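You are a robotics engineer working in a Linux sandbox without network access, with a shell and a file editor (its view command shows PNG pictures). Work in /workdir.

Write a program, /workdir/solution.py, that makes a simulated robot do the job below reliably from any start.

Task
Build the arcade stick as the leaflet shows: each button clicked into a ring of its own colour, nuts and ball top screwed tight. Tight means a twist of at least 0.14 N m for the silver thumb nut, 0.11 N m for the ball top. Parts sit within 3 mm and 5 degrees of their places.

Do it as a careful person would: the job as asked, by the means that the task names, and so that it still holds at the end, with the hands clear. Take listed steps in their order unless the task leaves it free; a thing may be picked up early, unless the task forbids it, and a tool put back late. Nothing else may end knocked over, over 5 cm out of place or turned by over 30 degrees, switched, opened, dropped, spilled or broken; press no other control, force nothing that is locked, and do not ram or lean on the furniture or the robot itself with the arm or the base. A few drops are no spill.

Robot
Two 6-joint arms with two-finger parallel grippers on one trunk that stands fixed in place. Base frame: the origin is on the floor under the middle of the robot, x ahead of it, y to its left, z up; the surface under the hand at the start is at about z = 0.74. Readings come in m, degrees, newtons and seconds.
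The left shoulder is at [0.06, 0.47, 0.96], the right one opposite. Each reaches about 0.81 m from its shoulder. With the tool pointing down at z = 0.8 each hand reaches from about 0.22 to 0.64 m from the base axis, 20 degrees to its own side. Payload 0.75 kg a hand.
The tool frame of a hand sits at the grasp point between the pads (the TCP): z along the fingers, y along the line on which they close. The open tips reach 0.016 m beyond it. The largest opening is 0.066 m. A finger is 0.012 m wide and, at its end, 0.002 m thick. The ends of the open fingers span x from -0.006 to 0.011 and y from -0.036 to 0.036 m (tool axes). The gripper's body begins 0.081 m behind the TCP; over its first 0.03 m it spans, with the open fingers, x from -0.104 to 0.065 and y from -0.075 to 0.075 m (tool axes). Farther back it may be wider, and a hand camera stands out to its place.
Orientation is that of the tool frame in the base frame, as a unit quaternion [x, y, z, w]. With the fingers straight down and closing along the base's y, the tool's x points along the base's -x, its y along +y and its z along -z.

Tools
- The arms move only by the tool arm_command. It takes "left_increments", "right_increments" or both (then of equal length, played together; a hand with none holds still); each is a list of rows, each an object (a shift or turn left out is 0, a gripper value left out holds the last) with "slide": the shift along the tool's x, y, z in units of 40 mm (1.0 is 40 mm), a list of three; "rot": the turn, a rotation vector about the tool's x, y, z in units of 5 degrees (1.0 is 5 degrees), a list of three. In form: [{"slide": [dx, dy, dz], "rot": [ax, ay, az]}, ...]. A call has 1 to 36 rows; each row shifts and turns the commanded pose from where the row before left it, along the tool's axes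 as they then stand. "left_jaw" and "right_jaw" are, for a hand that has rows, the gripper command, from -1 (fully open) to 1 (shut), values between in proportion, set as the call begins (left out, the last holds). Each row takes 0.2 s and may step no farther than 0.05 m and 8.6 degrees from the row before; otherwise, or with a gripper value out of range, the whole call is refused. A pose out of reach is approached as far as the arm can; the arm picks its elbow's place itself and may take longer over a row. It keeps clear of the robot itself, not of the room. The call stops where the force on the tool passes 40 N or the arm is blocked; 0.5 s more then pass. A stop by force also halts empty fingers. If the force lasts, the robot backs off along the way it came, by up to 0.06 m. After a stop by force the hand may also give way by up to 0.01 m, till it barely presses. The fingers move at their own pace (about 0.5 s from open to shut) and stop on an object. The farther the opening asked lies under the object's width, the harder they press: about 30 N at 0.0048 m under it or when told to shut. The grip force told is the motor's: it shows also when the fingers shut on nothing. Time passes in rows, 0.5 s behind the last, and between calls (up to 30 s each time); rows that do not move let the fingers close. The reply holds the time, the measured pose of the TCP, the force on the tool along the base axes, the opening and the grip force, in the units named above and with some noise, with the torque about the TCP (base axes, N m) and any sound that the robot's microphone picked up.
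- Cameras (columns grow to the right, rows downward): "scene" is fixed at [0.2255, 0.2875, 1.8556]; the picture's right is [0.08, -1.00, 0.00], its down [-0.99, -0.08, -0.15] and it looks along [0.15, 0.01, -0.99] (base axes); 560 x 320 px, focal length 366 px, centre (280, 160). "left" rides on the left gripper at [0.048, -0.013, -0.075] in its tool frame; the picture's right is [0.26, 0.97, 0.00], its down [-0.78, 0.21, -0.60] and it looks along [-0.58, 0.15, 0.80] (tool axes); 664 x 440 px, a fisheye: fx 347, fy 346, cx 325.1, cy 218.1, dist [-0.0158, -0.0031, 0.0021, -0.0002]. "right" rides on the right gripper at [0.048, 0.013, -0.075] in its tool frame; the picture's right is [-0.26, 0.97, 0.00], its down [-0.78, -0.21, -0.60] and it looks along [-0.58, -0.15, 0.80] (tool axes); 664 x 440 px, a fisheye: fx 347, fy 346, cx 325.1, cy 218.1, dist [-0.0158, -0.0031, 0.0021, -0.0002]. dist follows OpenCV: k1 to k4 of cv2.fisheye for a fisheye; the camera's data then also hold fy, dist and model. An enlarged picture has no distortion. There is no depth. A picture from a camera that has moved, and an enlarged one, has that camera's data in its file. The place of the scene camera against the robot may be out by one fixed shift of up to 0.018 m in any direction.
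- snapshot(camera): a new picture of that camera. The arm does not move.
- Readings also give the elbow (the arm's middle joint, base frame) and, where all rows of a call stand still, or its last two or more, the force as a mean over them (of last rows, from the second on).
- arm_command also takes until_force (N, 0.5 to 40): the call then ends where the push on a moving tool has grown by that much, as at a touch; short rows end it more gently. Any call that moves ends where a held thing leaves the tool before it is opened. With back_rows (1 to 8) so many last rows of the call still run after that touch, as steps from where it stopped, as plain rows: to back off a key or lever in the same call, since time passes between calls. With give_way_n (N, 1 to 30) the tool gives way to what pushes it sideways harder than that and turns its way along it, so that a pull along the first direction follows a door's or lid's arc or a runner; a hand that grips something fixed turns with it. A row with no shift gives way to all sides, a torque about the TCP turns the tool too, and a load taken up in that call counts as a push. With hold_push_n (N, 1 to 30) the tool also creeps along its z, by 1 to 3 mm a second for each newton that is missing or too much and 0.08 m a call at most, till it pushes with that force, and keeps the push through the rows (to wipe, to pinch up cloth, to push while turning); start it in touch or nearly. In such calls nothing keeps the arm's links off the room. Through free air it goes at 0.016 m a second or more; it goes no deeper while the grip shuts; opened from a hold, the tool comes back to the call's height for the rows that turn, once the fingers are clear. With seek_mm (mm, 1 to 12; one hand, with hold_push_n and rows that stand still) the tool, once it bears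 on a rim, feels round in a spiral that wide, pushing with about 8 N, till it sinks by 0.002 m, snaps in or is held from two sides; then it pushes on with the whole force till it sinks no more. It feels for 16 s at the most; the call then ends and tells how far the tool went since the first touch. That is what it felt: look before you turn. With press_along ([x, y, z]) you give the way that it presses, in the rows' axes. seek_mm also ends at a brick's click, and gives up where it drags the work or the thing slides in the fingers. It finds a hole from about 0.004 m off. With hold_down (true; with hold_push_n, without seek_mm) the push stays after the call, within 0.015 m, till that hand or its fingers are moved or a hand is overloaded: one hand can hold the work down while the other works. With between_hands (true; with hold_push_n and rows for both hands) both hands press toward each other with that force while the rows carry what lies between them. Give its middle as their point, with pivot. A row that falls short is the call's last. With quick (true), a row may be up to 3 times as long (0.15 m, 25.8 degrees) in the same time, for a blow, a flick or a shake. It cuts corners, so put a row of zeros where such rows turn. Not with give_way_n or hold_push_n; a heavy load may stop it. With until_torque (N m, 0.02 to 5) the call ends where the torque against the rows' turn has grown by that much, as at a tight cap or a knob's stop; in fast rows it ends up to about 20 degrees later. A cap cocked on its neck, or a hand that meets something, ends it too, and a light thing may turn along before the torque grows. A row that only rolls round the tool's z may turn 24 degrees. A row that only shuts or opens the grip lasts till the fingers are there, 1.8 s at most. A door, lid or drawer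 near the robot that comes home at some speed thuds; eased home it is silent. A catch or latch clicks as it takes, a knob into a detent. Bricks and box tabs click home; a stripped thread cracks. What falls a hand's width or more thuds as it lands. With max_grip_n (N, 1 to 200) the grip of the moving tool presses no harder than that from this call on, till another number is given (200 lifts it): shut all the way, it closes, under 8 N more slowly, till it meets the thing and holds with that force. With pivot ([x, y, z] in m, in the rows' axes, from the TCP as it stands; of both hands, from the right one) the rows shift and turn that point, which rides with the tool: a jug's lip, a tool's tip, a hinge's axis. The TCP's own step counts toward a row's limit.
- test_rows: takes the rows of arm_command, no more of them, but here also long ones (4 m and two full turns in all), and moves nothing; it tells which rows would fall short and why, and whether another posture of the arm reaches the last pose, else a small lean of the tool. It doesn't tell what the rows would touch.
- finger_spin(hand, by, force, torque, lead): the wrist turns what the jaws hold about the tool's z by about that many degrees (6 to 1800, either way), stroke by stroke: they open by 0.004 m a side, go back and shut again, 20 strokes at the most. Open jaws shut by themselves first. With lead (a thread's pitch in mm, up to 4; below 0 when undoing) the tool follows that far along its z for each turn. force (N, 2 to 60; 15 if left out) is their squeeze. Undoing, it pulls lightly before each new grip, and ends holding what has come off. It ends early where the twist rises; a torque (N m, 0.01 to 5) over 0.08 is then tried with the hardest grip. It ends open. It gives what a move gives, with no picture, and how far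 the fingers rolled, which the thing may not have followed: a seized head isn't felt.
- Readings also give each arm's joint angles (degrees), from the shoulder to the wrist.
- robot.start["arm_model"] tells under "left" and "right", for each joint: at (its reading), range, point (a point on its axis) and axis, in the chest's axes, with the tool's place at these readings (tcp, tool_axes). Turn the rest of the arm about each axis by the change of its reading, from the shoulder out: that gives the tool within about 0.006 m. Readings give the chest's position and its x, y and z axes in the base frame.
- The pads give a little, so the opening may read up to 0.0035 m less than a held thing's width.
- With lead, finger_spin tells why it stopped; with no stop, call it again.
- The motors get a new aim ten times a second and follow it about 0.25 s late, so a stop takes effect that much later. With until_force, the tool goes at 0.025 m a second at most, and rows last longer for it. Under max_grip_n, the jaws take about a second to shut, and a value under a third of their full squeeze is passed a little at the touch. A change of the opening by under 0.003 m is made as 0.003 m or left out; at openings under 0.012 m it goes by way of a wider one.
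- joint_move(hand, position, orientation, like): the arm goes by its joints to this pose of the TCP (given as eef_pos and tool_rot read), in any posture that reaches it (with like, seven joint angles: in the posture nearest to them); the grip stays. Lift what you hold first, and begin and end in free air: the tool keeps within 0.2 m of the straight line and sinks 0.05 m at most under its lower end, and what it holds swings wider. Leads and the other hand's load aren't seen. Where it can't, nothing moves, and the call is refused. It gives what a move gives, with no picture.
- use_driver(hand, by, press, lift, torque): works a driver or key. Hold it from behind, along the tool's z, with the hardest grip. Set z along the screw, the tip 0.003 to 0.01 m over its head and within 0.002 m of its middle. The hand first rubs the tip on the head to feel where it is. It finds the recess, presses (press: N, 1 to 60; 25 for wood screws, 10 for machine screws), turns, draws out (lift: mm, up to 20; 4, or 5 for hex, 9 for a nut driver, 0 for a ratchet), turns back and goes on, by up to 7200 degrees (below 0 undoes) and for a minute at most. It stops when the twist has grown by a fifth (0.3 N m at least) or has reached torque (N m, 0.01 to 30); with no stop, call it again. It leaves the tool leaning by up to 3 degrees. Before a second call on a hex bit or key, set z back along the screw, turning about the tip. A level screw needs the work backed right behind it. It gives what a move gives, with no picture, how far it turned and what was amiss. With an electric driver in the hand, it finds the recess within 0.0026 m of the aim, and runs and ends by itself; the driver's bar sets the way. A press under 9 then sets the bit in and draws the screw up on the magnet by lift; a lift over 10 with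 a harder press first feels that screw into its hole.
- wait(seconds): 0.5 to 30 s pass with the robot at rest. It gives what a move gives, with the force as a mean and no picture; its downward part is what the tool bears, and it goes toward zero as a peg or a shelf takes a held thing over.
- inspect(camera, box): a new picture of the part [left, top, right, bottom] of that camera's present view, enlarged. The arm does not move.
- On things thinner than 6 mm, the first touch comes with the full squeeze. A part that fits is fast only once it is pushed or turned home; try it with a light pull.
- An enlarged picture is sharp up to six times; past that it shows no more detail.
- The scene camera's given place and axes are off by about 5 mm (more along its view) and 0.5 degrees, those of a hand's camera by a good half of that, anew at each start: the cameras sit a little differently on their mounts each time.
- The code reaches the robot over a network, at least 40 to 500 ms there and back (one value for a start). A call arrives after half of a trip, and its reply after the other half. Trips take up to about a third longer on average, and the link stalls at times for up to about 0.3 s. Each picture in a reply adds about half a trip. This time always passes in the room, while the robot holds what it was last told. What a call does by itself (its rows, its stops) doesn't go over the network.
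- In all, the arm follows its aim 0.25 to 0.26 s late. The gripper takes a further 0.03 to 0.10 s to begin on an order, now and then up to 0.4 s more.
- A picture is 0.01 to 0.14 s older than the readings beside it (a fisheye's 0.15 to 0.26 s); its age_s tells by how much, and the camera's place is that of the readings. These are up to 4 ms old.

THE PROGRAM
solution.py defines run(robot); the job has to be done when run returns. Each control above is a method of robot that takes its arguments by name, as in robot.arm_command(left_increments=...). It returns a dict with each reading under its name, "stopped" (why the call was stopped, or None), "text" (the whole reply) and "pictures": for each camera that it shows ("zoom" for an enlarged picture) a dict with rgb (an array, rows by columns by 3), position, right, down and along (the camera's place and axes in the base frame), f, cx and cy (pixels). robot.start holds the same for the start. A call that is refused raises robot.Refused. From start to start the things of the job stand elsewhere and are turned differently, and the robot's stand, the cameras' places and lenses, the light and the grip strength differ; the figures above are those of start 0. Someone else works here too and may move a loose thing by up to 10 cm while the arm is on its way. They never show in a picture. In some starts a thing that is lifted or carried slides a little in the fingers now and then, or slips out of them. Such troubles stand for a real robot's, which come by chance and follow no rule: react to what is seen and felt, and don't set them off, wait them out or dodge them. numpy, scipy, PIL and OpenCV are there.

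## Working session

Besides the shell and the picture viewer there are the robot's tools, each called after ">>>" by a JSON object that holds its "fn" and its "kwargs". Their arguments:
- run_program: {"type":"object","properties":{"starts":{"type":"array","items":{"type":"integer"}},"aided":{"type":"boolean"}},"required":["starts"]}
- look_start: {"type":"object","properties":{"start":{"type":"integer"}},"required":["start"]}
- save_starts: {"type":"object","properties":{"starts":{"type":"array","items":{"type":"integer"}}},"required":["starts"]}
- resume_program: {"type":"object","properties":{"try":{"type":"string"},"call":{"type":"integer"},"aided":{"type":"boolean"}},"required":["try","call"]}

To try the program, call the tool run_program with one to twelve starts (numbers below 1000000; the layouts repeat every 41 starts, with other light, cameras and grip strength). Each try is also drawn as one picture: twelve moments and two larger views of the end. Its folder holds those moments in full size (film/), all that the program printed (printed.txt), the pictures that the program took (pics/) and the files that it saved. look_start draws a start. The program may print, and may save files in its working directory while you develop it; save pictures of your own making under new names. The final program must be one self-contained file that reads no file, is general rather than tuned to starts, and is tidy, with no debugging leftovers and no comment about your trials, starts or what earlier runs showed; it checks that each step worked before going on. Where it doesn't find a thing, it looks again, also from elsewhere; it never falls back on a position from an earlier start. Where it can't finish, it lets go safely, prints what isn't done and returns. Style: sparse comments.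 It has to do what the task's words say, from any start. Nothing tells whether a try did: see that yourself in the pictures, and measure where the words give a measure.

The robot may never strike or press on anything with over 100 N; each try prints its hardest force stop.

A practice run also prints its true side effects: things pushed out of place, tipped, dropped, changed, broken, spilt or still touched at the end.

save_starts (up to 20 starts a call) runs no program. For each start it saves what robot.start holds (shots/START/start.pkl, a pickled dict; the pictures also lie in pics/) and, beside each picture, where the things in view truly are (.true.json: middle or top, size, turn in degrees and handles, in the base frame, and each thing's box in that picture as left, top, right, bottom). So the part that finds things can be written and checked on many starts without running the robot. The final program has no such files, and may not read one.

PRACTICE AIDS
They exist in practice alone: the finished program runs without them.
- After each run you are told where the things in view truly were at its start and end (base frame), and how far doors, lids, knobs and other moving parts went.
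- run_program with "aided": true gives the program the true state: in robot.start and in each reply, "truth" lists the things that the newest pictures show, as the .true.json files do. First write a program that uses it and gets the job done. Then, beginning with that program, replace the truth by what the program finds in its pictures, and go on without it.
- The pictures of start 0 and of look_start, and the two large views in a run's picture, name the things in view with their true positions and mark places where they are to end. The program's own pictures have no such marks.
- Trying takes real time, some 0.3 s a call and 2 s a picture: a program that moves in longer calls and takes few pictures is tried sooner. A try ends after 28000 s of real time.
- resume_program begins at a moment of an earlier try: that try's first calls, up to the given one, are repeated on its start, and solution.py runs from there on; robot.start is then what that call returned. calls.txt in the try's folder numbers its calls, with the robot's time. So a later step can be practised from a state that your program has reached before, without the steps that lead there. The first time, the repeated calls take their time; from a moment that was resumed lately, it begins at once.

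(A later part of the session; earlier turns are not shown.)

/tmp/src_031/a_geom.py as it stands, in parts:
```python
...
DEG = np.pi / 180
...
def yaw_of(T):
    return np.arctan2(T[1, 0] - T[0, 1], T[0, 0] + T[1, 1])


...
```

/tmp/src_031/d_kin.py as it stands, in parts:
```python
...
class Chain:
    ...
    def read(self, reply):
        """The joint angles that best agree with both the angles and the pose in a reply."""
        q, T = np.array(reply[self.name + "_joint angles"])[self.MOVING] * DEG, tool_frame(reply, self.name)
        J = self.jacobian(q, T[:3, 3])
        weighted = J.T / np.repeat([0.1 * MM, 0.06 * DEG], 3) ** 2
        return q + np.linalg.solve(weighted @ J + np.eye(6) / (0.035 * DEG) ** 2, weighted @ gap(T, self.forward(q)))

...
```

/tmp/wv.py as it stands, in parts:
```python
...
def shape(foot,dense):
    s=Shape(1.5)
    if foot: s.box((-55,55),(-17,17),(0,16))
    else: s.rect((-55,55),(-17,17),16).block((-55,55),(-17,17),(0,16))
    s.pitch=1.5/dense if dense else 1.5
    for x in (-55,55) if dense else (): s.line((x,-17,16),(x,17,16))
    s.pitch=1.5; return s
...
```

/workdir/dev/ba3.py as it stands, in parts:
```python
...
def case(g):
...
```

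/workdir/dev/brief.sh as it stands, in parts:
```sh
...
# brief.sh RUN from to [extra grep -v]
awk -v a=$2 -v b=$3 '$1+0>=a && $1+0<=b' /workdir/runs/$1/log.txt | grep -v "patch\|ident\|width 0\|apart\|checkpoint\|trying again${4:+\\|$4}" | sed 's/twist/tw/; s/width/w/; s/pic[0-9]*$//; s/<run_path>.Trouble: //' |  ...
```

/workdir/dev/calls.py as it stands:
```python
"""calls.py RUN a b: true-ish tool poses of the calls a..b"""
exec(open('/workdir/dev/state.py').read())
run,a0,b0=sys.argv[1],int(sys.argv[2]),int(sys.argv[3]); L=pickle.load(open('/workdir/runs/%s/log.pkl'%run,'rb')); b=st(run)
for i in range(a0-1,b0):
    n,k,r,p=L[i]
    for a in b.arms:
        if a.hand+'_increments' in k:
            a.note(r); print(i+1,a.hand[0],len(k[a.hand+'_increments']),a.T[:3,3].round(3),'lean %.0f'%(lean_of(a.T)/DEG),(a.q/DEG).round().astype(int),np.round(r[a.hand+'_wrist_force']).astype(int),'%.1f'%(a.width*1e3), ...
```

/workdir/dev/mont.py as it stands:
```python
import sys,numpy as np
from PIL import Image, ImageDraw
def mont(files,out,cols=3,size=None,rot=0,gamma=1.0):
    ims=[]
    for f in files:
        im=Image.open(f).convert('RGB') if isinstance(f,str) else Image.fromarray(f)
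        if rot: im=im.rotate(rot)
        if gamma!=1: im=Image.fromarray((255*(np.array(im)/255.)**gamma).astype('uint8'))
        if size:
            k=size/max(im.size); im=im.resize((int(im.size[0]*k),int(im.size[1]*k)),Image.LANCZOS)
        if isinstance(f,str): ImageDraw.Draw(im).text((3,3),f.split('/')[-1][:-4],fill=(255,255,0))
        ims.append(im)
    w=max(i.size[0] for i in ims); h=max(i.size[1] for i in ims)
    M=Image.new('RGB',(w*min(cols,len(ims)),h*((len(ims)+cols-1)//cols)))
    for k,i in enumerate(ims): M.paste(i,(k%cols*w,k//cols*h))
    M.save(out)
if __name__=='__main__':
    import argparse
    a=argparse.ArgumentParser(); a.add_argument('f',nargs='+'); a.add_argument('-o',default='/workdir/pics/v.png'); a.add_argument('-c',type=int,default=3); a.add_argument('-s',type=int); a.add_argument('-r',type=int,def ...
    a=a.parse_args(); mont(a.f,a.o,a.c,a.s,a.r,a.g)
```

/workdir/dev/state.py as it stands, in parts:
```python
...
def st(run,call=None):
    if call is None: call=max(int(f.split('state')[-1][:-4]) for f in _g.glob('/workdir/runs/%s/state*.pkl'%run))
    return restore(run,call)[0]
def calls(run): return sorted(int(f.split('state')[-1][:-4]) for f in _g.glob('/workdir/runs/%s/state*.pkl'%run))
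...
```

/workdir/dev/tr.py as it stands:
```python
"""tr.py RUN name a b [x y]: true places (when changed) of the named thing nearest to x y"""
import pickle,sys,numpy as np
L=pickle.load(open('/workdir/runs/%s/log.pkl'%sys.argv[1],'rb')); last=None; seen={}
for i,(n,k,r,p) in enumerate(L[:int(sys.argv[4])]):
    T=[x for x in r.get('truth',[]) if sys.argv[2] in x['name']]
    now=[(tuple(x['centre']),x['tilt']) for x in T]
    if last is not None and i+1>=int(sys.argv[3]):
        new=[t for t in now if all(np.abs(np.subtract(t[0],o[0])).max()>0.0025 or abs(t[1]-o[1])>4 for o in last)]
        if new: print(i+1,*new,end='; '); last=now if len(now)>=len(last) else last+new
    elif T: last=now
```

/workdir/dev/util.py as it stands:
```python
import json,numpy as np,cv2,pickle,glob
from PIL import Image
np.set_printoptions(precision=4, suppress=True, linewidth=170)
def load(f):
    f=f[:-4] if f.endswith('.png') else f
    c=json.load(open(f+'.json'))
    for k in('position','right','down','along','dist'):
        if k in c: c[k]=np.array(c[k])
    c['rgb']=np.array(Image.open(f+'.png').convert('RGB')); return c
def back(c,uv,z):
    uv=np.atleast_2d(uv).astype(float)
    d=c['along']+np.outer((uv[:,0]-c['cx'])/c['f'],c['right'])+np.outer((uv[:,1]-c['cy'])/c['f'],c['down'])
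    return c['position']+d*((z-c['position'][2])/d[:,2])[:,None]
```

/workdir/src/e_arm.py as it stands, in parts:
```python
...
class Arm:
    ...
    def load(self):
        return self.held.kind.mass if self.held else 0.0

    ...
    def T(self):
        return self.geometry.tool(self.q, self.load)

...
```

```bash
cd /workdir; cat > /tmp/p1.py <<'E'
import pickle,glob,sys,cv2,numpy as np
def pic(run,call):
    d='/workdir/runs/'+run; L=pickle.load(open(d+'/log.pkl','rb'))
    F=sorted((f for f in glob.glob(d+'/pics/*.png') if '/000_' not in f),key=lambda f:int(f.split('/')[-1].split('_')[0])); k=-1
    for i,(n,kw,r,p) in enumerate(L[:call]): k+=bool(p)
    return F[k]
if __name__=='__main__':
    ims=[cv2.imread(pic(sys.argv[1],int(c))) for c in sys.argv[2:]]
    print([pic(sys.argv[1],int(c)) for c in sys.argv[2:]])
    ims=[cv2.resize(i,(int(i.shape[1]*400/i.shape[0]),400)) for i in ims]
    cv2.imwrite('/tmp/v.png',(255*(np.hstack(ims)/255.)**0.7).astype('u1'))
E
python3 /tmp/p1.py 031_start21 958 997 1019; cat dev/logged.py | head -80
```

```text
['/workdir/runs/031_start21/pics/1019_zoom.png', '/workdir/runs/031_start21/pics/1058_zoom.png', '/workdir/runs/031_start21/pics/1081_zoom.png']


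import pickle, time, traceback
np.set_printoptions(precision=4, suppress=True, linewidth=170)
_U=np.array([1e3,1e3,1e3,57.296,57.296,57.296])
def trace(*a):
    """dev only: logs a line; a Fit is shown against the pose after it, and drawn if a view and a shape follow"""
    out=[]; a=list(a)
    while a:
        x=a.pop(0)
        if isinstance(x,Fit):
            T0=a.pop(0); out.append('%.2f/%d %s'%(x.score,x.count,(gap(x.T,T0)*_U).round(1)))
            if a and isinstance(a[0],View):
                v,sh=a.pop(0),a.pop(0); out.append('pic%d'%LOG.pics)
                LOG.fits.append(dict(tag=out[0],call=LOG.pics,T=x.T,T0=T0,cam=v.T,score=x.score,uv=visible_edges(v,sh,x.T)[1].astype('f4'),posture=v.posture,what=str(out[1]),**({'tool':v.blockers[0][1]} if v.blockers else {})))
        elif isinstance(x,np.ndarray) and x.shape==(6,): out.append(str((x*_U).round(1)))
        elif isinstance(x,float): out.append('%.4g'%x)
        elif x!='' if isinstance(x,str) else True: out.append(str(x))
    print('%4d %4.0fs'%(len(LOG.log),LOG.time),*out)
class Logged:
    def __init__(s,robot):
        s.robot=robot; s.start=robot.start; s.Refused=robot.Refused; s.log=[]; s.extra={}; s.fits=[]; s.time=0; s.pics=0; s.budget=2700; s.first=0; s.truth=robot.start.get('truth')
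    def __getattr__(s,name):
        def call(**k):
            if len(s.log)==s.budget: s.budget=-1; raise TimeoutError('dev call budget')
            r=getattr(s.robot,name)(**k)
            s.log.append((name,k,{a:b for a,b in r.items() if a not in('pictures',)},{c:{a:b for a,b in p.items() if a!='rgb'} for c,p in r.get('pictures',{}).items()}))
            s.text=r['text']; s.time=r.get('time',s.time); s.truth=r.get('truth',s.truth)
            if r.get('pictures'): s.pics=len(s.log)
            odd={a:b for a,b in r.items() if b and not a.startswith(('left_','right_','chest','left joints','right joints')) and a not in('pictures','text','time','truth','arm_model','stops so far') and not a.startswith('stopped in')}
            if odd: trace('   >',name,odd)
            return r
        return call
    def save(s):
        pickle.dump(s.log,open('log.pkl','wb')); pickle.dump(s.extra,open('extra.pkl','wb')); pickle.dump(s.start,open('start.pkl','wb')); pickle.dump(s.fits,open('fits.pkl','wb'))
class _P(pickle.Pickler):
    def persistent_id(s,o):
        if o is LOG: return 'LOG'
        if isinstance(o,(type,Kind,Shape)) : return next((k for k,v in globals().items() if v is o),None)
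class _Q(pickle.Unpickler):
    def persistent_load(s,k): return globals()[k]
def checkpoint(*state):
    _P(open('state%d.pkl'%(len(LOG.log)+LOG.first),'wb')).dump(state); trace('checkpoint',len(LOG.log)+LOG.first)
Part.felt=False
def restore(run,call):
    LOG.first=call; return _Q(open('/workdir/runs/%s/state%d.pkl'%(run,call),'rb')).load()
def run(robot):
    import sys
    r=Logged(robot); t=time.time(); out=sys.stdout; sys.stdout=open('log.txt','w',buffering=1); r.say=lambda *a:print(*a,file=out)
    globals()['LOG']=r
    try: test(r)
    except Exception: print(traceback.format_exc()); r.say(traceback.format_exc()[-300:])
    finally: sys.stdout=out; r.save(); print('real %.0f s, sim %.0f s'%(time.time()-t,r.time))
KINDS={'steel weight':WEIGHT,'encoder board':BOARD,'lever unit':LEVER,'button panel':PANEL,'dust washer':WASHER,'shaft sleeve':SLEEVE,'silver thumb nut':NUT,'arcade button':BUTTON,'ball top':BALL}
def true_parts(truth,shift=np.zeros(3)):
    out=[]
    for t in truth:
        k=next((v for n,v in KINDS.items() if n in t['name']),None)
        if k is None: continue
        yaw=(t['yaw']+90*(k is PANEL))*DEG
        p=Part(k,frame(np.array(t['centre'])-k.height/2*UP+shift,rot_z(0 if k.round else yaw)),t['name'].split()[0] if k is BUTTON else None); p.tilt=t['tilt']; out.append(p)
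    return out
```

View /tmp/v.png

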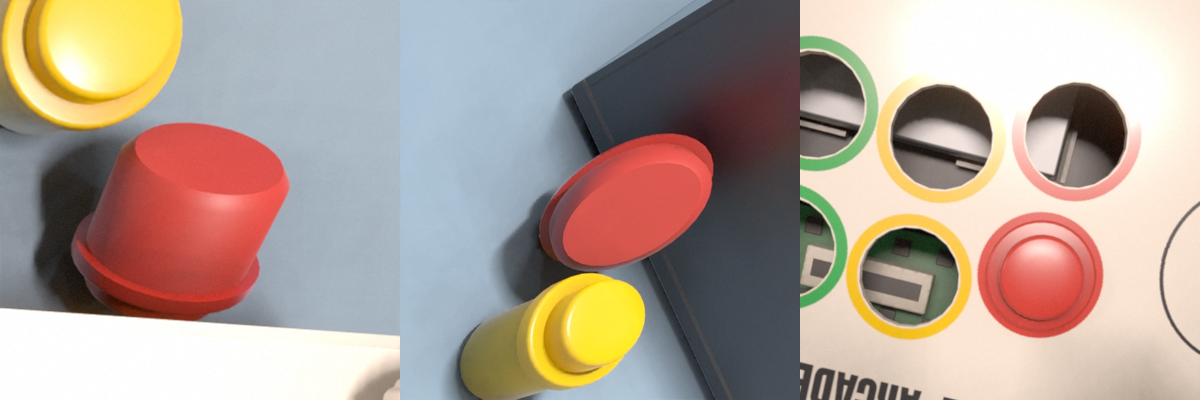

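```bash
cd /workdir; python3 dev/tr.py 031_start20 washer 1455 1620 | cut -c1-600; echo; python3 dev/calls.py 031_start20 1476 1502 | cut -c1-170; cat > /tmp/a.py <<'E'
exec(open('/workdir/dev/state.py').read())
run='031_start20'; print(calls(run))
for c in calls(run):
    b=st(run,c); print(c,'case',b.case.T[:3,3].round(4),round(yaw_of(b.case.T)/DEG,1),'ground %.4f'%b.ground)
E
python3 /tmp/a.py; python3 /tmp/p1.py 031_start20 1478 1493 1508
```

```text
1463 ((0.519, -0.073, 0.765), 1); 1464 ((0.519, -0.072, 0.768), 1); 1465 ((0.519, -0.072, 0.772), 1); 1466 ((0.521, -0.07, 0.782), 1); 1467 ((0.519, -0.073, 0.784), 2); 1469 ((0.272, -0.025, 0.772), 0); 1471 ((0.272, -0.027, 0.755), 1); 1474 ((0.273, -0.025, 0.749), 0); 

1476 r 3 [ 0.275 -0.03   0.786] lean 10 [ 65  35  93  -3  42 -11] [ 1  2 -1] 65.9 
1477 r 14 [ 0.272 -0.378  1.   ] lean 0 [ 26 -23 124  -5  79  19] [1 1 0] 65.9 
1478 l 17 [ 0.27  -0.031  0.788] lean 0 [ 67  50  64   1  65 -42] [0 0 0] 65.9 
1481 l 2 [ 0.278 -0.029  0.78 ] lean 1 [ 66  51  64   1  64 -36] [-1  4  0] 52.0 
1482 l 2 [ 0.274 -0.031  0.77 ] lean 0 [ 67  52  64   1  63 -35] [-2  3  1] 52.0 
1483 l 1 [ 0.275 -0.032  0.767] lean 0 [ 67  52  63   1  64 -36] [-4  9 10] 52.6 
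1484 l 1 [ 0.275 -0.033  0.767] lean 0 [ 67  53  62   1  64 -35] [-4 12 16] 51.5 
1485 l 1 [ 0.276 -0.033  0.767] lean 0 [ 67  53  62   1  64 -35] [-3  8 15] 51.5 
1486 l 6 [ 0.276 -0.033  0.767] lean 1 [ 67  52  64   1  62 -36] [-2  7 25] 52.8 
1487 l 1 [ 0.276 -0.033  0.768] lean 1 [ 67  52  64   1  62 -36] [-4  8  8] 52.5 
1488 l 3 [ 0.279 -0.034  0.768] lean 2 [ 66  52  64   1  62 -36] [-2  4 13] 61.1 
1489 l 6 [ 0.279 -0.032  0.783] lean 1 [ 66  50  64   1  64 -36] [ 2 -4 -1] 60.5 
1490 l 3 [ 0.279 -0.032  0.783] lean 2 [ 66  50  64   1  64 -36] [ 2 -3 -1] 65.4 
1491 l 9 [0.366 0.12  0.919] lean 28 [ 57  38  65 -19  96 -59] [ 2 -4  0] 65.4 
1493 l 13 [ 0.281 -0.029  0.784] lean 0 [66 51 63  1 66 69] [-2 -1  0] 65.4 
1496 l 1 [ 0.278 -0.022  0.78 ] lean 0 [66 49 67  1 63 69] [ 1 -5 -2] 52.5 
1497 l 4 [ 0.279 -0.022  0.768] lean 1 [66 51 67  1 62 69] [-2  4  2] 52.5 
1498 l 2 [ 0.279 -0.024  0.767] lean 1 [66 51 67  1 61 69] [-4  7 14] 53.6 
1499 l 2 [ 0.279 -0.024  0.767] lean 1 [66 51 66  1 61 69] [-6 11 24] 54.2 
1500 l 1 [ 0.279 -0.024  0.767] lean 1 [66 51 66  1 61 69] [-4  8 19] 54.1 
1501 l 7 [ 0.279 -0.023  0.768] lean 1 [66 51 67  1 61 69] [-1  4  5] 52.6 STOP
1502 l 1 [ 0.279 -0.023  0.768] lean 1 [66 51 67  1 61 69] [-1  1  4] 53.0 
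[140, 169, 219, 265, 332, 499, 658, 817, 1000, 1056, 1111, 1171, 1246, 1293, 1355, 1414, 1455, 1615]
140 case [0.3921 0.1281 0.7455] -0.1 ground 0.7435
169 case [0.3934 0.1262 0.7455] -0.1 ground 0.7435
219 case [0.3893 0.1299 0.7455] -0.4 ground 0.7435
265 case [0.3929 0.1268 0.7455] -0.2 ground 0.7435
332 case [0.3929 0.1268 0.7455] -0.2 ground 0.7435
499 case [0.381  0.13   0.7455] 4.6 ground 0.7435
658 case [0.3696 0.1377 0.7455] 8.2 ground 0.7435
817 case [0.3736 0.1331 0.7455] 9.1 ground 0.7435
1000 case [0.3737 0.1352 0.7455] 7.8 ground 0.7435
1056 case [0.3739 0.1338 0.7455] 7.8 ground 0.7435
1111 case [0.3733 0.1333 0.7455] 7.9 ground 0.7435
1171 case [0.3737 0.133  0.7455] 7.9 ground 0.7435
1246 case [0.3737 0.1335 0.7455] 7.9 ground 0.7435
1293 case [0.3746 0.1324 0.7455] 7.9 ground 0.7435
1355 case [0.3738 0.1327 0.7455] 7.9 ground 0.7435
1414 case [0.3739 0.1324 0.7455] 8.1 ground 0.7435
1455 case [0.3714 0.1328 0.7455] 8.1 ground 0.7435
1615 case [0.3713 0.1334 0.7455] 8.2 ground 0.7435
['/workdir/runs/031_start20/pics/1543_right.png', '/workdir/runs/031_start20/pics/1565_zoom.png', '/workdir/runs/031_start20/pics/1580_zoom.png']
```

View /tmp/v.png

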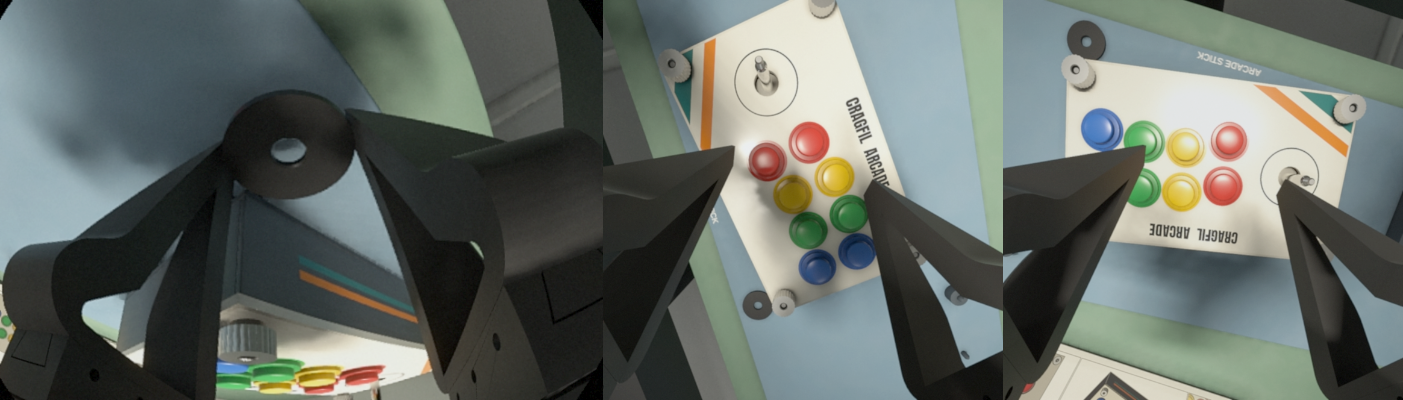

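```bash
cd /workdir; for r in runs/028_* runs/031_*; do awk -v r=$r '/===== the washer/{on=1} /===== the sleeve/{on=0} on && /route washer|measure washer| grasp /{ $1="";$2=""; printf "%s |", $0} END{print " " r}' $r/log.txt | sed 's/pic[0-9]*//g; s/route washer/\n  R/g; s/measure washer/M/g; s/opening//g' | cut -c1-260 | head -5; done | grep -B1 -A1 relay | grep -v "^--" | head -60; grep -n "  press " runs/031_start20/log.txt | cut -c1-100; python3 dev/calls.py 031_start20 1469 1475 | cut -c1-170
```

```text
  
  R right [ 0. -10. 0.] [ 0.577 -0.121 0.758] [ 0.274 -0.002 0.739] relay 49 11.73 |  M 0.75/280 [-0.7 1. 1.1 0.1 0.1 -0. ]  |  grasp [-0. -0.4 1.1 0. 0.4 -0.2]  0.052 lift 1.2 |  
  R left [0. 0. 0.] [ 0.275 -0.001 0.739] [0.446 0.156 0.809] 6 |  M 0.66/274 [-0.8 -0.6 -0.2 0. -0.1 -0. ]  |  
  R right [ 0. -40. 0.] [ 0.567 -0.132 0.757] [0.438 0.147 0.809] 10.03 |  M 0.77/284 [-1.8 1.2 2.3 0.2 -0. 0. ]  |  grasp [-0.3 0.5 -0.8 -0.1 0. 0.3]  0.052 lift 1 |  
  R right [0. 0. 0.] [ 0.495 -0.153 0.747] [ 0.321 -0.081 0.747] relay 49 28.61 |  M 0.01/274 [-9.5 6.4 -0.3 0. 0. 0. ]  | runs/028_start14
  
  
  R right [ 0. -10. 0.] [ 0.576 -0.12 0.759] [ 0.264 -0.003 0.74 ] relay 49 11.71 |  M 0.71/279 [-0.7 1.5 1.6 -0. 0. -0. ]  |  grasp [ 0.5 0.1 -0.1 -0. -0.4 0.1]  0.052 lift 0.3 |  
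  R left [0. 0. 0.] [ 0.265 -0.002 0.74 ] [0.444 0.157 0.81 ] 6 |  M 0.72/278 [-1. -0.3 -0.8 0.1 -0. -0. ]  |  grasp [ 0.6 0.2 0.7 -0.1 -0.1 0.2]  0.052 lift 16.4 |  M 0.77/248 [ 0.3 -0.2 -0.5 0. -0.1 0. ]  | runs/028_start4
  
  R right [ 0. -30. 0.] [ 0.568 -0.022 0.758] [ 0.322 -0. 0.747] relay 49 14 |  M 0.73/284 [-0.2 0.3 0.9 -0. 0. 0. ]  |  grasp [-0.6 -0.3 -0.1 0.4 -0. 0.1]  0.052 lift 1.2 |  
  R left [0. 0. 0.] [0.323 0.003 0.747] [0.438 0.255 0.809] 6 |  M 0.77/275 [-0.4 -0.6 0. -0. -0. -0. ]  |  grasp [-0.2 0.2 -0.4 -0.1 0.1 0. ]  0.052 lift 12.5 |  
  
  R right [ 0. -30. 0.] [ 0.574 -0.032 0.758] [ 0.328 -0.006 0.747] relay 49 14 |  M 0.76/283 [-0. 1.2 1.3 0.1 0.1 -0. ]  |  grasp [-0.1 -0.5 -0.6 0. -0. 0. ]  0.052 lift 0.5 |  
  R left [0. 0. 0.] [ 0.329 -0.004 0.747] [0.448 0.247 0.809] 6 |  M 0.77/277 [ 0.6 -0.7 -0.1 -0.1 -0.1 -0. ]  |  grasp [ 0. -0.1 0. -0.1 0.1 -0. ]  0.052 lift 8.8 |  M 0.87/175 [-0.8 0.3 -0.7 0. -0. 0. ]  | runs/028_start9
  
  R right [ 0. -10. 0.] [ 0.522 -0.072 0.755] [ 0.276 -0.026 0.743] relay 49 10.85 |  M 0.70/279 [-1.5 -0.7 0.9 0.2 0.1 -0.1]  |  grasp [-0.7 -0.4 -1.2 0.1 -0.1 -0.1]  0.052 lift 0.8 |  
  R left [0. 0. 0.] [ 0.276 -0.024 0.743] [0.36 0.21 0.805] 6.016 |  M 0.72/278 [-0.9 -4.7 2.6 -0.3 0.1 -0. ]  |  grasp [ 1.6 -2.1 5.2 -0.9 -0.4 -0.5]  0.052 lift 25.2 |  
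  
  R right [ 0. -10. 0.] [ 0.577 -0.127 0.757] [ 0.273 -0.006 0.739] relay 49 11.6 |  M 0.72/280 [-2.6 1.6 2.1 0. 0.1 -0. ]  |  grasp [-0.1 -0.2 -1.3 -0.2 -0.1 -0.3]  0.052 lift -1.9 |  
  R left [0. 0. 0.] [ 0.272 -0.006 0.739] [0.446 0.152 0.809] 6.002 |  M 0.73/279 [-0.8 -0.2 -0.2 -0. -0. -0. ]  |  grasp [ 0. -1.6 1.2 -0.4 -0.2 -0.1]  0.052 lift 12.6 |  M 0.86/178 [-0.8 -0.5 -0.5 0. -0. 0. ]  | runs/031_start22
  
  R right [ 0. -10. 0.] [ 0.57 -0.12 0.758] [0.267 0.033 0.739] relay 49 11.54 |  M 0.72/280 [-0.2 0.2 1.9 0.1 -0. -0. ]  |  grasp [ 0.7 -0.2 0.5 0.3 -0.1 -0.1]  0.052 lift 1.1 |  
  R left [0. 0. 0.] [0.267 0.035 0.739] [0.439 0.154 0.809] 6 |  M 0.70/278 [-0.2 -0.8 -0. 0.1 0. -0. ]  |  grasp [-0.2 0.6 0.8 0.1 -0.1 -0.8]  0.052 lift 13.5 |  M 0.03/250 [ 3.7 -0.5 0.7 -0. -0. -0. ]  | runs/031_start23
  
  R right [ 0. -10. 0.] [ 0.568 -0.124 0.758] [ 0.258 -0.003 0.739] relay 49 11.06 |  M 0.76/276 [-1.1 1.6 1.1 0.1 0.1 -0. ]  |  grasp [-0.7 -0.2 -0.9 0. 0.1 -0.1]  0.052 lift 0.6 |  
  R left [0. 0. 0.] [ 0.258 -0.003 0.739] [0.437 0.155 0.809] 6 |  M 0.68/274 [-0.2 -0.7 -0.3 -0.1 -0.1 -0. ]  |  grasp [ 0.2 -0. 0.8 -0.2 -0.1 0.2]  0.052 lift 9.7 |  M 0.79/249 [ 0.5 0.1 -0.9 0. -0. 0. ]  | runs/031_start25
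  
  R right [ 0. -30. 0.] [ 0.567 -0.016 0.758] [0.385 0.004 0.747] relay 49 14.19 |  M 0.72/284 [ 0.9 -0.7 2. -0. -0.1 -0. ]  |  grasp [-0.2 -0.3 -0.9 0.9 -0.1 -0. ]  0.052 lift 0.7 |  
  R left [0. 0. 0.] [0.386 0.007 0.747] [0.437 0.26 0.809] 6.001 |  M 0.74/278 [-0.2 0.3 -0.8 -0. 0. -0. ]  |  grasp [-0.7 -0.1 -0.1 0. 0.1 -0. ]  0.052 lift 6.5 |  M 0.77/258 [ 0.3 0.4 -0.4 0. -0. 0. ]  | runs/031_start26
  
  R right [ 0. -10. 0.] [ 0.57 -0.121 0.757] [ 0.322 -0.038 0.747] relay 49 11.4 |  M 0.75/279 [-1.6 1.8 2.6 -0. 0. -0. ]  |  grasp [ 0.6 -0.4 -1.2 -0.2 -0. 0. ]  0.052 lift 0.6 |  
  R left [0. 0. 0.] [ 0.322 -0.037 0.747] [0.439 0.154 0.809] 6.033 |  M 0.77/274 [-0.6 -0.2 -0.1 -0.1 -0.1 0. ]  |  grasp [ 0.1 -0.5 0.2 0. 0.1 -0.2]  0.052 lift 5.4 |  M 0.78/247 [ 0. 0.5 -0.5 0. -0. 0. ]  | runs/031_start27
  
  R right [ 0. -10. 0.] [ 0.573 -0.128 0.756] [0.27 0.006 0.738] relay 49 11.2 |  M 0.71/279 [-1.5 1.9 3.2 0.1 -0. 0. ]  |  grasp [-0.8 0.1 -0.6 0.2 -0.2 0.1]  0.052 lift 0.8 |  
  R left [0. 0. 0.] [0.271 0.008 0.738] [0.442 0.152 0.808] 6.002 |  M 0.74/276 [ 0.9 1.7 -0.3 0.1 -0.1 -0. ]  |  grasp [-0.4 -0.7 0.8 -0.1 -0.1 -0.2]  0.052 lift 13.7 |  M 0.81/245 [ 0.1 1.1 -0.4 0. -0.1 0. ]  | runs/031_start28
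  
  R right [ 0. -30. 0.] [ 0.569 -0.018 0.757] [0.387 0.003 0.746] relay 49 14.2 |  M 0.73/282 [ 0.5 -0.8 1. -0.1 -0.1 0. ]  |  grasp [ 0.9 -0. -0. -0.1 -0.2 0.2]  0.052 lift 0.3 |  
  R left [0. 0. 0.] [0.389 0.004 0.746] [0.44 0.256 0.808] 6.001 |  M 0.68/279 [ 0.1 0.3 0.1 0. -0. -0. ]  |  grasp [ 0.3 0.7 0.4 -0.1 -0. 0.1]  0.052 lift 9.1 |  M 0.78/250 [-1.1 0.3 -0.9 0.1 -0.1 0. ]  | runs/031_start30
728:1054 1841s   press 16 29.7 [ 0.6 -0.8  6.9  0.  -0.4 -0.1]
757:1109 1936s   press 16 35 [-0.7 -0.5  6.6 -0.5 -0.4 -0.3]
791:1169 2036s   press 16 39 [ 0.1 -0.6  7.  -0.  -0.1 -0.4]
839:1244 2157s   press 16 30 [-0.1 -1.9  6.8 -0.1 -0.3 -0.2]
871:1291 2226s   press 16 35.1 [ 1.  -1.9  7.7 -0.6 -0.5 -0.4]
904:1353 2329s   press 16 35.8 [-0.1 -1.3  7.6 -0.2 -0.  -0.3]
932:1412 2429s   press 16 27.8 [ 0.5 -0.4  8.  -0.5 -0.4 -0.1]
958:1453 2493s   press 16 19.8 [-0.9 -0.4  0.9 -0.1 -0.2  0.2]
1469 r 21 [ 0.274 -0.023  0.779] lean 10 [ 66  37  92  -3  41 -10] [1 1 0] 38.6 
1471 r 4 [ 0.275 -0.026  0.762] lean 10 [ 66  39  92  -3  40 -11] [-2 -4  4] 38.6 
1472 r 6 [ 0.276 -0.024  0.762] lean 10 [ 66  39  92  -3  39 -10] [-4 -6 15] 38.6 
1473 r 1 [ 0.276 -0.024  0.762] lean 10 [ 66  39  92  -2  39 -10] [-1 -2  6] 38.6 
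1474 r 3 [ 0.273 -0.023  0.762] lean 10 [ 66  39  92  -3  39 -10] [-1  0  1] 52.2 
1475 r 6 [ 0.275 -0.028  0.786] lean 10 [ 66  35  93  -3  41 -10] [ 0  3 -1] 52.5 
```

```bash
cd /workdir; grep -h "fingers \(left\|right\)" runs/031_start20/log.txt | cut -c1-110; echo; for r in runs/031_* runs/028_*; do echo "$r $(grep -h 'fingers \(left\|right\)' $r/log.txt | awk '{printf "%s %s z=%s; ", substr($4,1,1), $5, $0}' | sed -E 's/z= *[0-9]+ +[0-9]+s fingers [a-z]+ [0-9./]+ \[ *([-0-9.]+) +([-0-9.]+) +([-0-9.]+)[^;]*/\3/g')"; done | cut -c1-150; cat src/d_kin.py | sed -n 95,190p
```

```text
   3    5s fingers left 0.28/204 [-0.5  1.1 -0.   0.   0.   0. ]
   6   11s fingers left 0.25/203 [ 0.  -2.   1.5  0.   0.  -0. ]
   9   16s fingers left 0.62/211 [-1.7  3.9  2.3  0.1  0.1  0.1]
  23   46s fingers right 0.77/204 [-1.8  2.9  1.9  0.4 -0.   0.2]
  26   52s fingers right 0.70/204 [ 0.1  0.1 -0.1 -0.1 -0.1  0.2]

runs/031_start14 l 0.82/208 -3.6; l 0.86/207 -0.1; l 0.67/207 -0.; r 0.72/206 0.3; r 0.74/206 -0.1; 
runs/031_start20 l 0.28/204 -0.; l 0.25/203 1.5; l 0.62/211 2.3; r 0.77/204 1.9; r 0.70/204 -0.1; 
runs/031_start21 l 0.76/204 -0.5; l 0.88/204 -0.; l 0.88/204 0.1; r 0.83/209 3.; r 0.77/209 -0.2; 
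runs/031_start22 l 0.78/204 -4.7; l 0.71/204 0.1; l 0.68/204 -0.; r 0.85/209 3.2; r 0.73/207 -0.2; 
runs/031_start23 l 0.85/206 0.3; l 0.94/206 0.1; l 0.92/206 0.2; r 0.67/206 -2.1; r 0.71/206 -0.; 
runs/031_start24 l 0.76/207 6.; l 0.82/207 0.1; l 0.64/207 0.1; r 0.82/207 5.; r 0.64/207 -0.2; 
runs/031_start25 l 0.78/205 -0.8; l 0.88/205 -0.; l 0.86/205 0.2; r 0.86/205 1.9; r 0.64/204 -0.1; 
runs/031_start26 l 0.83/204 -0.6; l 0.93/204 -0.; l 0.71/204 -0.; r 0.85/206 -2.2; r 0.83/206 -0.1; 
runs/031_start27 l 0.86/206 5.2; l 0.91/206 0.; l 0.67/206 0.1; r 0.70/206 1.4; r 0.75/206 -0.; 
runs/031_start28 l 0.89/205 -1.; l 0.88/205 -0.; l 0.67/205 0.; r 0.81/208 6.4; r 0.62/208 -0.1; 
runs/031_start29 l 0.80/204 1.8; l 0.90/204 -0.1; l 0.74/204 0.1; r 0.78/203 0.6; r 0.83/203 -0.1; 
runs/031_start30 l 0.71/207 -2.5; l 0.86/207 0.; l 0.88/207 0.2; r 0.81/206 0.4; r 0.81/206 -0.; 
runs/028_start10 l 0.85/206 3.4; l 0.91/206 -0.1; l 0.78/206 0.1; r 0.86/205 -1.8; r 0.78/205 -0.1; 
runs/028_start13 l 0.84/205 3.1; l 0.72/205 -0.; l 0.83/206 0.2; r 0.84/203 0.3; r 0.67/202 -0.2; 
runs/028_start14 l 0.81/208 -3.6; l 0.86/207 -0.1; l 0.70/207 -0.1; r 0.71/206 0.3; r 0.74/206 -0.1; 
runs/028_start15 l 0.73/203 -2.6; l 0.93/203 -0.; l 0.80/203 0.1; r 0.71/205 2.5; r 0.80/205 -0.; 
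runs/028_start16 l 0.80/209 3.6; l 0.87/209 -0.; l 0.72/209 0.3; r 0.64/206 3.5; r 0.66/206 -0.1; 
runs/028_start17 l 0.73/206 0.1; l 0.92/206 0.1; l 0.75/206 0.2; r 0.77/205 2.8; r 0.83/205 -0.1; 
runs/028_start19 l 0.75/207 -1.1; l 0.91/207 -0.; l 0.71/207 0.2; r 0.79/208 5.6; r 0.84/208 -0.1; 
runs/028_start4 l 0.81/205 1.; l 0.86/205 0.; l 0.88/205 0.2; r 0.82/204 3.2; r 0.74/204 -0.1; 
runs/028_start5 l 0.80/206 -3.; l 0.92/206 -0.; l 0.78/206 0.1; r 0.79/207 0.1; r 0.78/207 -0.1; 
runs/028_start6 l 0.79/208 4.3; l 0.90/208 0.; l 0.90/208 0.1; r 0.83/204 -3.2; r 0.79/204 -0.; 
runs/028_start7 l 0.78/205 -3.7; l 0.88/205 -0.1; l 0.68/204 0.1; r 0.77/210 6.; r 0.82/210 -0.1; 
runs/028_start9 l 0.80/206 0.9; l 0.89/206 -0.; l 0.66/206 0.; r 0.90/203 -1.6; r 0.87/203 0.1; 
    """A thing at rest whose place T is estimated along with the arms' errors."""

    def __init__(self, T, covariance):
        self.T, self.prior, self.stiffness = T, T, np.linalg.inv(covariance)


class Geometry:
    """Where an arm's tool and camera truly are for given joint readings."""

    SPREAD = np.r_[3 * MM, 3 * MM, 3 * MM, np.array([0.5, 0.5, 0.1]) * DEG,
                   np.array([2, 1.5, 1.5, 4, 2, 2]) * DEG,
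                   np.array([0.001, 0.08, 0.1, 0.4, 0.3, 0.001]) * DEG,
                   4 * MM, 4 * MM, 4 * MM, np.full(3, 0.3 * DEG)]

    def __init__(self, chain, mount):
        self.chain, self.given_mount = chain, mount
        self.set(np.zeros(24))

    def set(self, errors):
        self.errors = errors
        self.base = nudged(frame(self.chain.shoulder), errors[:6]) @ frame(-self.chain.shoulder)
        self.mount = nudged(self.given_mount, errors[18:])

    def true_joints(self, q, load):
        return q + self.errors[6:12] + self.errors[12:18] * self.chain.gravity(q, load)

    def tool(self, q, load=0.0):
        return self.base @ self.chain.forward(self.true_joints(q, load))

    def joints(self, T, load=0.0, spare=0.002):
        """The readings at which the tool is truly at T, or None."""
        q = self.chain.inverse(inv(self.base) @ T, spare)
        if q is not None:
            q = 2 * q - self.true_joints(q - self.errors[6:12], load) - self.errors[6:12]
            return q if self.chain.allows(q, spare) else None

    def slopes(self, q, load, point):
        """How a place that is seen at a point shifts and turns with each error."""
        T, points, axes = self.chain.links(self.true_joints(q, load))

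        def turns(directions, origins):
            return np.vstack([np.cross(directions, point - origins).T, directions.T])

        joints, shifts = turns(axes, points), np.eye(6)[:, :3]
        return np.hstack([shifts, turns(np.eye(3), points[0]), joints, joints * self.chain.gravity(q, load),
                          shifts @ T[:3, :3], turns(T[:3, :3].T, apply(T, self.mount[:3, 3]))])


class Calibration:
    """Least squares over all sightings for both arms' errors and the landmarks' places."""

    FLOOR = spread(*[0.25 * MM] * 3, *[0.08 * DEG] * 3)

    def __init__(self, geometries):
        self.geometries, self.landmarks, self.sightings = list(geometries), [], []
        self.covariance = np.diag(np.tile(Geometry.SPREAD, 2) ** 2)

    def add(self, geometry, view, fit, landmark=None):
        """Takes in a fit of a landmark or, without one, of the hand's own fingers."""
        floor = self.FLOOR * (1.0 if landmark else 0.1)
        information = fit.information @ np.linalg.inv(np.eye(6) + floor @ fit.information)
        self.sightings.append((geometry, view.posture, inv(view.T) @ fit.T, information, landmark))
        if landmark and landmark not in self.landmarks:
            self.landmarks.append(landmark)
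        for doubt in (0.0, 0.02, 0.05) if len(self.sightings) < 25 else (0.02,):
            self.improve(doubt)

    def columns(self, geometry, landmark=None):
        own = 24 * self.geometries.index(geometry) + np.arange(24)
        return np.r_[own, 48 + 6 * self.landmarks.index(landmark) + np.arange(6)] if landmark else own

    def improve(self, doubt):
        A = block_diag(*[np.diag(Geometry.SPREAD ** -2.0)] * 2, *[mark.stiffness for mark in self.landmarks])
        b = -A @ np.concatenate([g.errors for g in self.geometries] + [gap(m.T, m.prior) for m in self.landmarks])
        for geometry, posture, seen, information, landmark in self.sightings:
            tool = geometry.tool(*posture)
            apparent = tool @ geometry.mount @ seen
            miss, J = gap(apparent, landmark.T if landmark else tool), geometry.slopes(*posture, apparent[:3, 3])
            J = np.hstack([J, -np.eye(6)]) if landmark else J * (np.arange(24) >= 18)
            weighted = J.T @ information / (1 + doubt * miss @ information @ miss)
            columns = self.columns(geometry, landmark)
            A[np.ix_(columns, columns)] += weighted @ J
            b[columns] -= weighted @ miss
        self.covariance = np.linalg.inv(A)
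        step = self.covariance @ b
        for k, geometry in enumerate(self.geometries):
            geometry.set(geometry.errors + step[24 * k:24 * k + 24])
        for landmark, change in zip(self.landmarks, step[48:].reshape(-1, 6)):
            landmark.T = nudged(landmark.T, change)

    def doubt(self, geometry, posture, point, landmark=None):
        """The covariance of where something at a point will seem to be in that hand's picture."""
        J = geometry.slopes(*posture, point)
        landmark = landmark if landmark in self.landmarks else None
        J, columns = np.hstack([J, -np.eye(6)]) if landmark else J, self.columns(geometry, landmark)
        return J @ self.covariance[np.ix_(columns, columns)] @ J.T + 4 * self.FLOOR
```

```bash
cd /workdir; grep -n "^def \|^class \|    def " src/b_view.py | cut -c1-140; sed -n '/^def fit_shape/,/^class Plan/p' src/b_view.py; sed -n '/^def best_fit/,/^$/p' src/b_view.py; grep -n "def fingers" -A16 src/c_models.py; ls shots | tr '\n' ' '
```

```text
9:def tint(rgb):
15:def colour_name(tints):
24:class View:
27:    def __init__(self, picture, T, blockers=()):
38:    def eye(self):
41:    def warp(self, angle):
44:    def project(self, P):
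51:    def rays(self, uv):
62:    def scale(self, point):
66:    def box_round(self, point, size):
71:    def inside(self, uv, margin=3):
77:    def sees(self, P):
84:    def sample(self, uv, blur=1.0):
93:    def edges_across(self, uv, normal, reach, polarity, keep=3):
114:class Hull:
117:    def __init__(self, corners):
122:    def hides(self, eye, P, skin):
130:class Shape:
137:    def __init__(self, pitch=2.0, skin=0.15):
143:    def add(self, points, tangents, outward, polarity, rounded=0):
149:    def line(self, a, b, outward=(0, 0, 0), polarity=0):
154:    def rect(self, x, y, z, polarity=0):
160:    def block(self, x, y, z):
164:    def box(self, x, y, z, foot=True):
171:    def circle(self, radius, z, at=(0, 0), polarity=0, rounded=0):
175:    def cylinder(self, radius, z, at=(0, 0), rims=(0, 1), rounded=False):
182:    def knurl(self, radius, z, count):
188:    def ball(self, radius, z):
194:    def hides(self, eye, P):
200:    def outline(self, eye):
228:class Fit:
231:    def __init__(self, T, information=None, score=0.0, count=0):
236:def visible_edges(view, shape, T):
247:def apart_in(view, shape, T, other):
254:def fit_shape(view, shape, T, covariance, reach, prior=None):
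285:def best_fit(view, shape, starts, covariance, reach, good=0.7, tries=8):
287:    def merit(fit):
303:class Plan:
306:    def __init__(self, view, middle, half, grain):
317:    def flatten(self, P):
322:    def silhouette(self, shape, T):
329:    def edge_responses(self):
338:    def match(self, shape, T):
352:    def best_places(self, shape, poses, span, count=3):
def fit_shape(view, shape, T, covariance, reach, prior=None):
    """Moves a shape from T onto the picture's edges, searching `reach` metres to either side."""
    prior = T if prior is None else prior
    stiffness = np.linalg.inv(covariance)
    scale = view.scale(T[:3, 3])
    noise = max(0.6, 0.12 * MM * scale)
    reach, finest = reach * scale, 4 * noise
    reaches = [max(reach * 0.6 ** k, finest) for k in range(max(0, int(np.log(reach / finest) / 0.51)) + 3)]
    for reach in reaches:
        points, uv, normal, polarity = visible_edges(view, shape, T)
        if len(points) < 8:
            return Fit(T)
        offsets, contrast = view.edges_across(uv, normal, reach, polarity)
        strongest = contrast.max(1, keepdims=True) + 1e-6
        trust = np.clip((contrast - 0.06) / 0.35, 0, 1) * (0.5 + 0.5 * contrast / strongest)
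        rows = np.arange(len(points))
        for width in (0.6 * reach, 0.4 * reach, 0.3 * reach):
            P = apply(T, points)
            now = view.project(P)
            misses = offsets - np.sum((now - uv) * normal, 1)[:, None]
            weights = trust / (1 + (misses / width) ** 2) ** 2
            pick = weights.argmax(1)
            miss, weight = misses[rows, pick], weights[rows, pick]
            slope = np.stack([np.sum((view.project(P + 1e-5 * e) - now) * normal, 1) for e in np.eye(3)], 1) / 1e-5
            J = np.c_[slope, np.cross(P - T[:3, 3], slope)]
            weighted = J.T * weight / (width ** 2 * max(1.0, len(points) / 60))
            information = weighted @ J
            T = nudged(T, np.linalg.solve(information + stiffness, weighted @ miss - stiffness @ gap(T, prior)))
    return Fit(T, information, float(weight.mean()), len(points))


def best_fit(view, shape, starts, covariance, reach, good=0.7, tries=8):
    """The best fit from any of the starts, shaken out of near misses along its least certain directions."""
    def merit(fit):
        return fit.score * np.sqrt(fit.count)

    best, prior = max(((fit_shape(view, shape, T, covariance, reach), T) for T in starts), key=lambda f: merit(f[0]))
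    random, points = np.random.default_rng(0), shape.samples[::7, :3]
    for _ in range(tries if len(points) else 0):
        if best.score > good or not best.count:
            break
        step = np.linalg.cholesky(np.linalg.inv(best.information + np.linalg.inv(covariance))) @ random.normal(size=6)
        moves = view.project(apply(nudged(best.T, step), points)) - view.project(apply(best.T, points))
        size = np.sqrt(np.mean(moves ** 2) * 2) / view.scale(best.T[:3, 3])
        shaken = nudged(best.T, step * min(reach, 0.004) * 0.75 / size)
        best = max(best, fit_shape(view, shape, shaken, covariance, min(reach, 0.004), prior), key=merit)
    return best


class Plan:
def best_fit(view, shape, starts, covariance, reach, good=0.7, tries=8):
    """The best fit from any of the starts, shaken out of near misses along its least certain directions."""
    def merit(fit):
        return fit.score * np.sqrt(fit.count)

11:def fingers(width, grow=0.0):
12-    """The two fingers at an opening, in the tool's axes."""
13-    shape = Shape(pitch=1.0, skin=0.15 - grow)
14-    for side in (-1, 1):
15-        def at(points):
16-            return (np.array(points, float) + (0, width / MM / 2, 0)) * (1, side, 1)
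17-        shape.solids += [Hull(at(FINGER_TIP + FINGER_WAIST)), Hull(at(FINGER_BASE))]
18-        near, far, outer, far_base, outer_base = at(FINGER_TIP[:3] + [(-21.3, 5.56, -40), FINGER_WAIST[2]])
19-        shape.line(near, far, (0, -side, 0), -1).line(far, far_base, (0, -side, 0), -1)
20-        shape.line(outer, outer_base, (1, 0, 1), -1)
21-    return shape
22-
23-
24-@functools.lru_cache(maxsize=64)
25-def hand_points(width):
26-    """Points all over the fingers and the near side of the hand, in the tool's axes."""
27-    parts = [grid(range(-36, 37, 12), range(-75, 76, 15), [-81]), grid(range(-104, 66, 12), range(-33, 34, 11), [-81]),
0 1 10 11 12 13 14 15 16 17 18 19 2 3 4 5 6 7 8 9 
```

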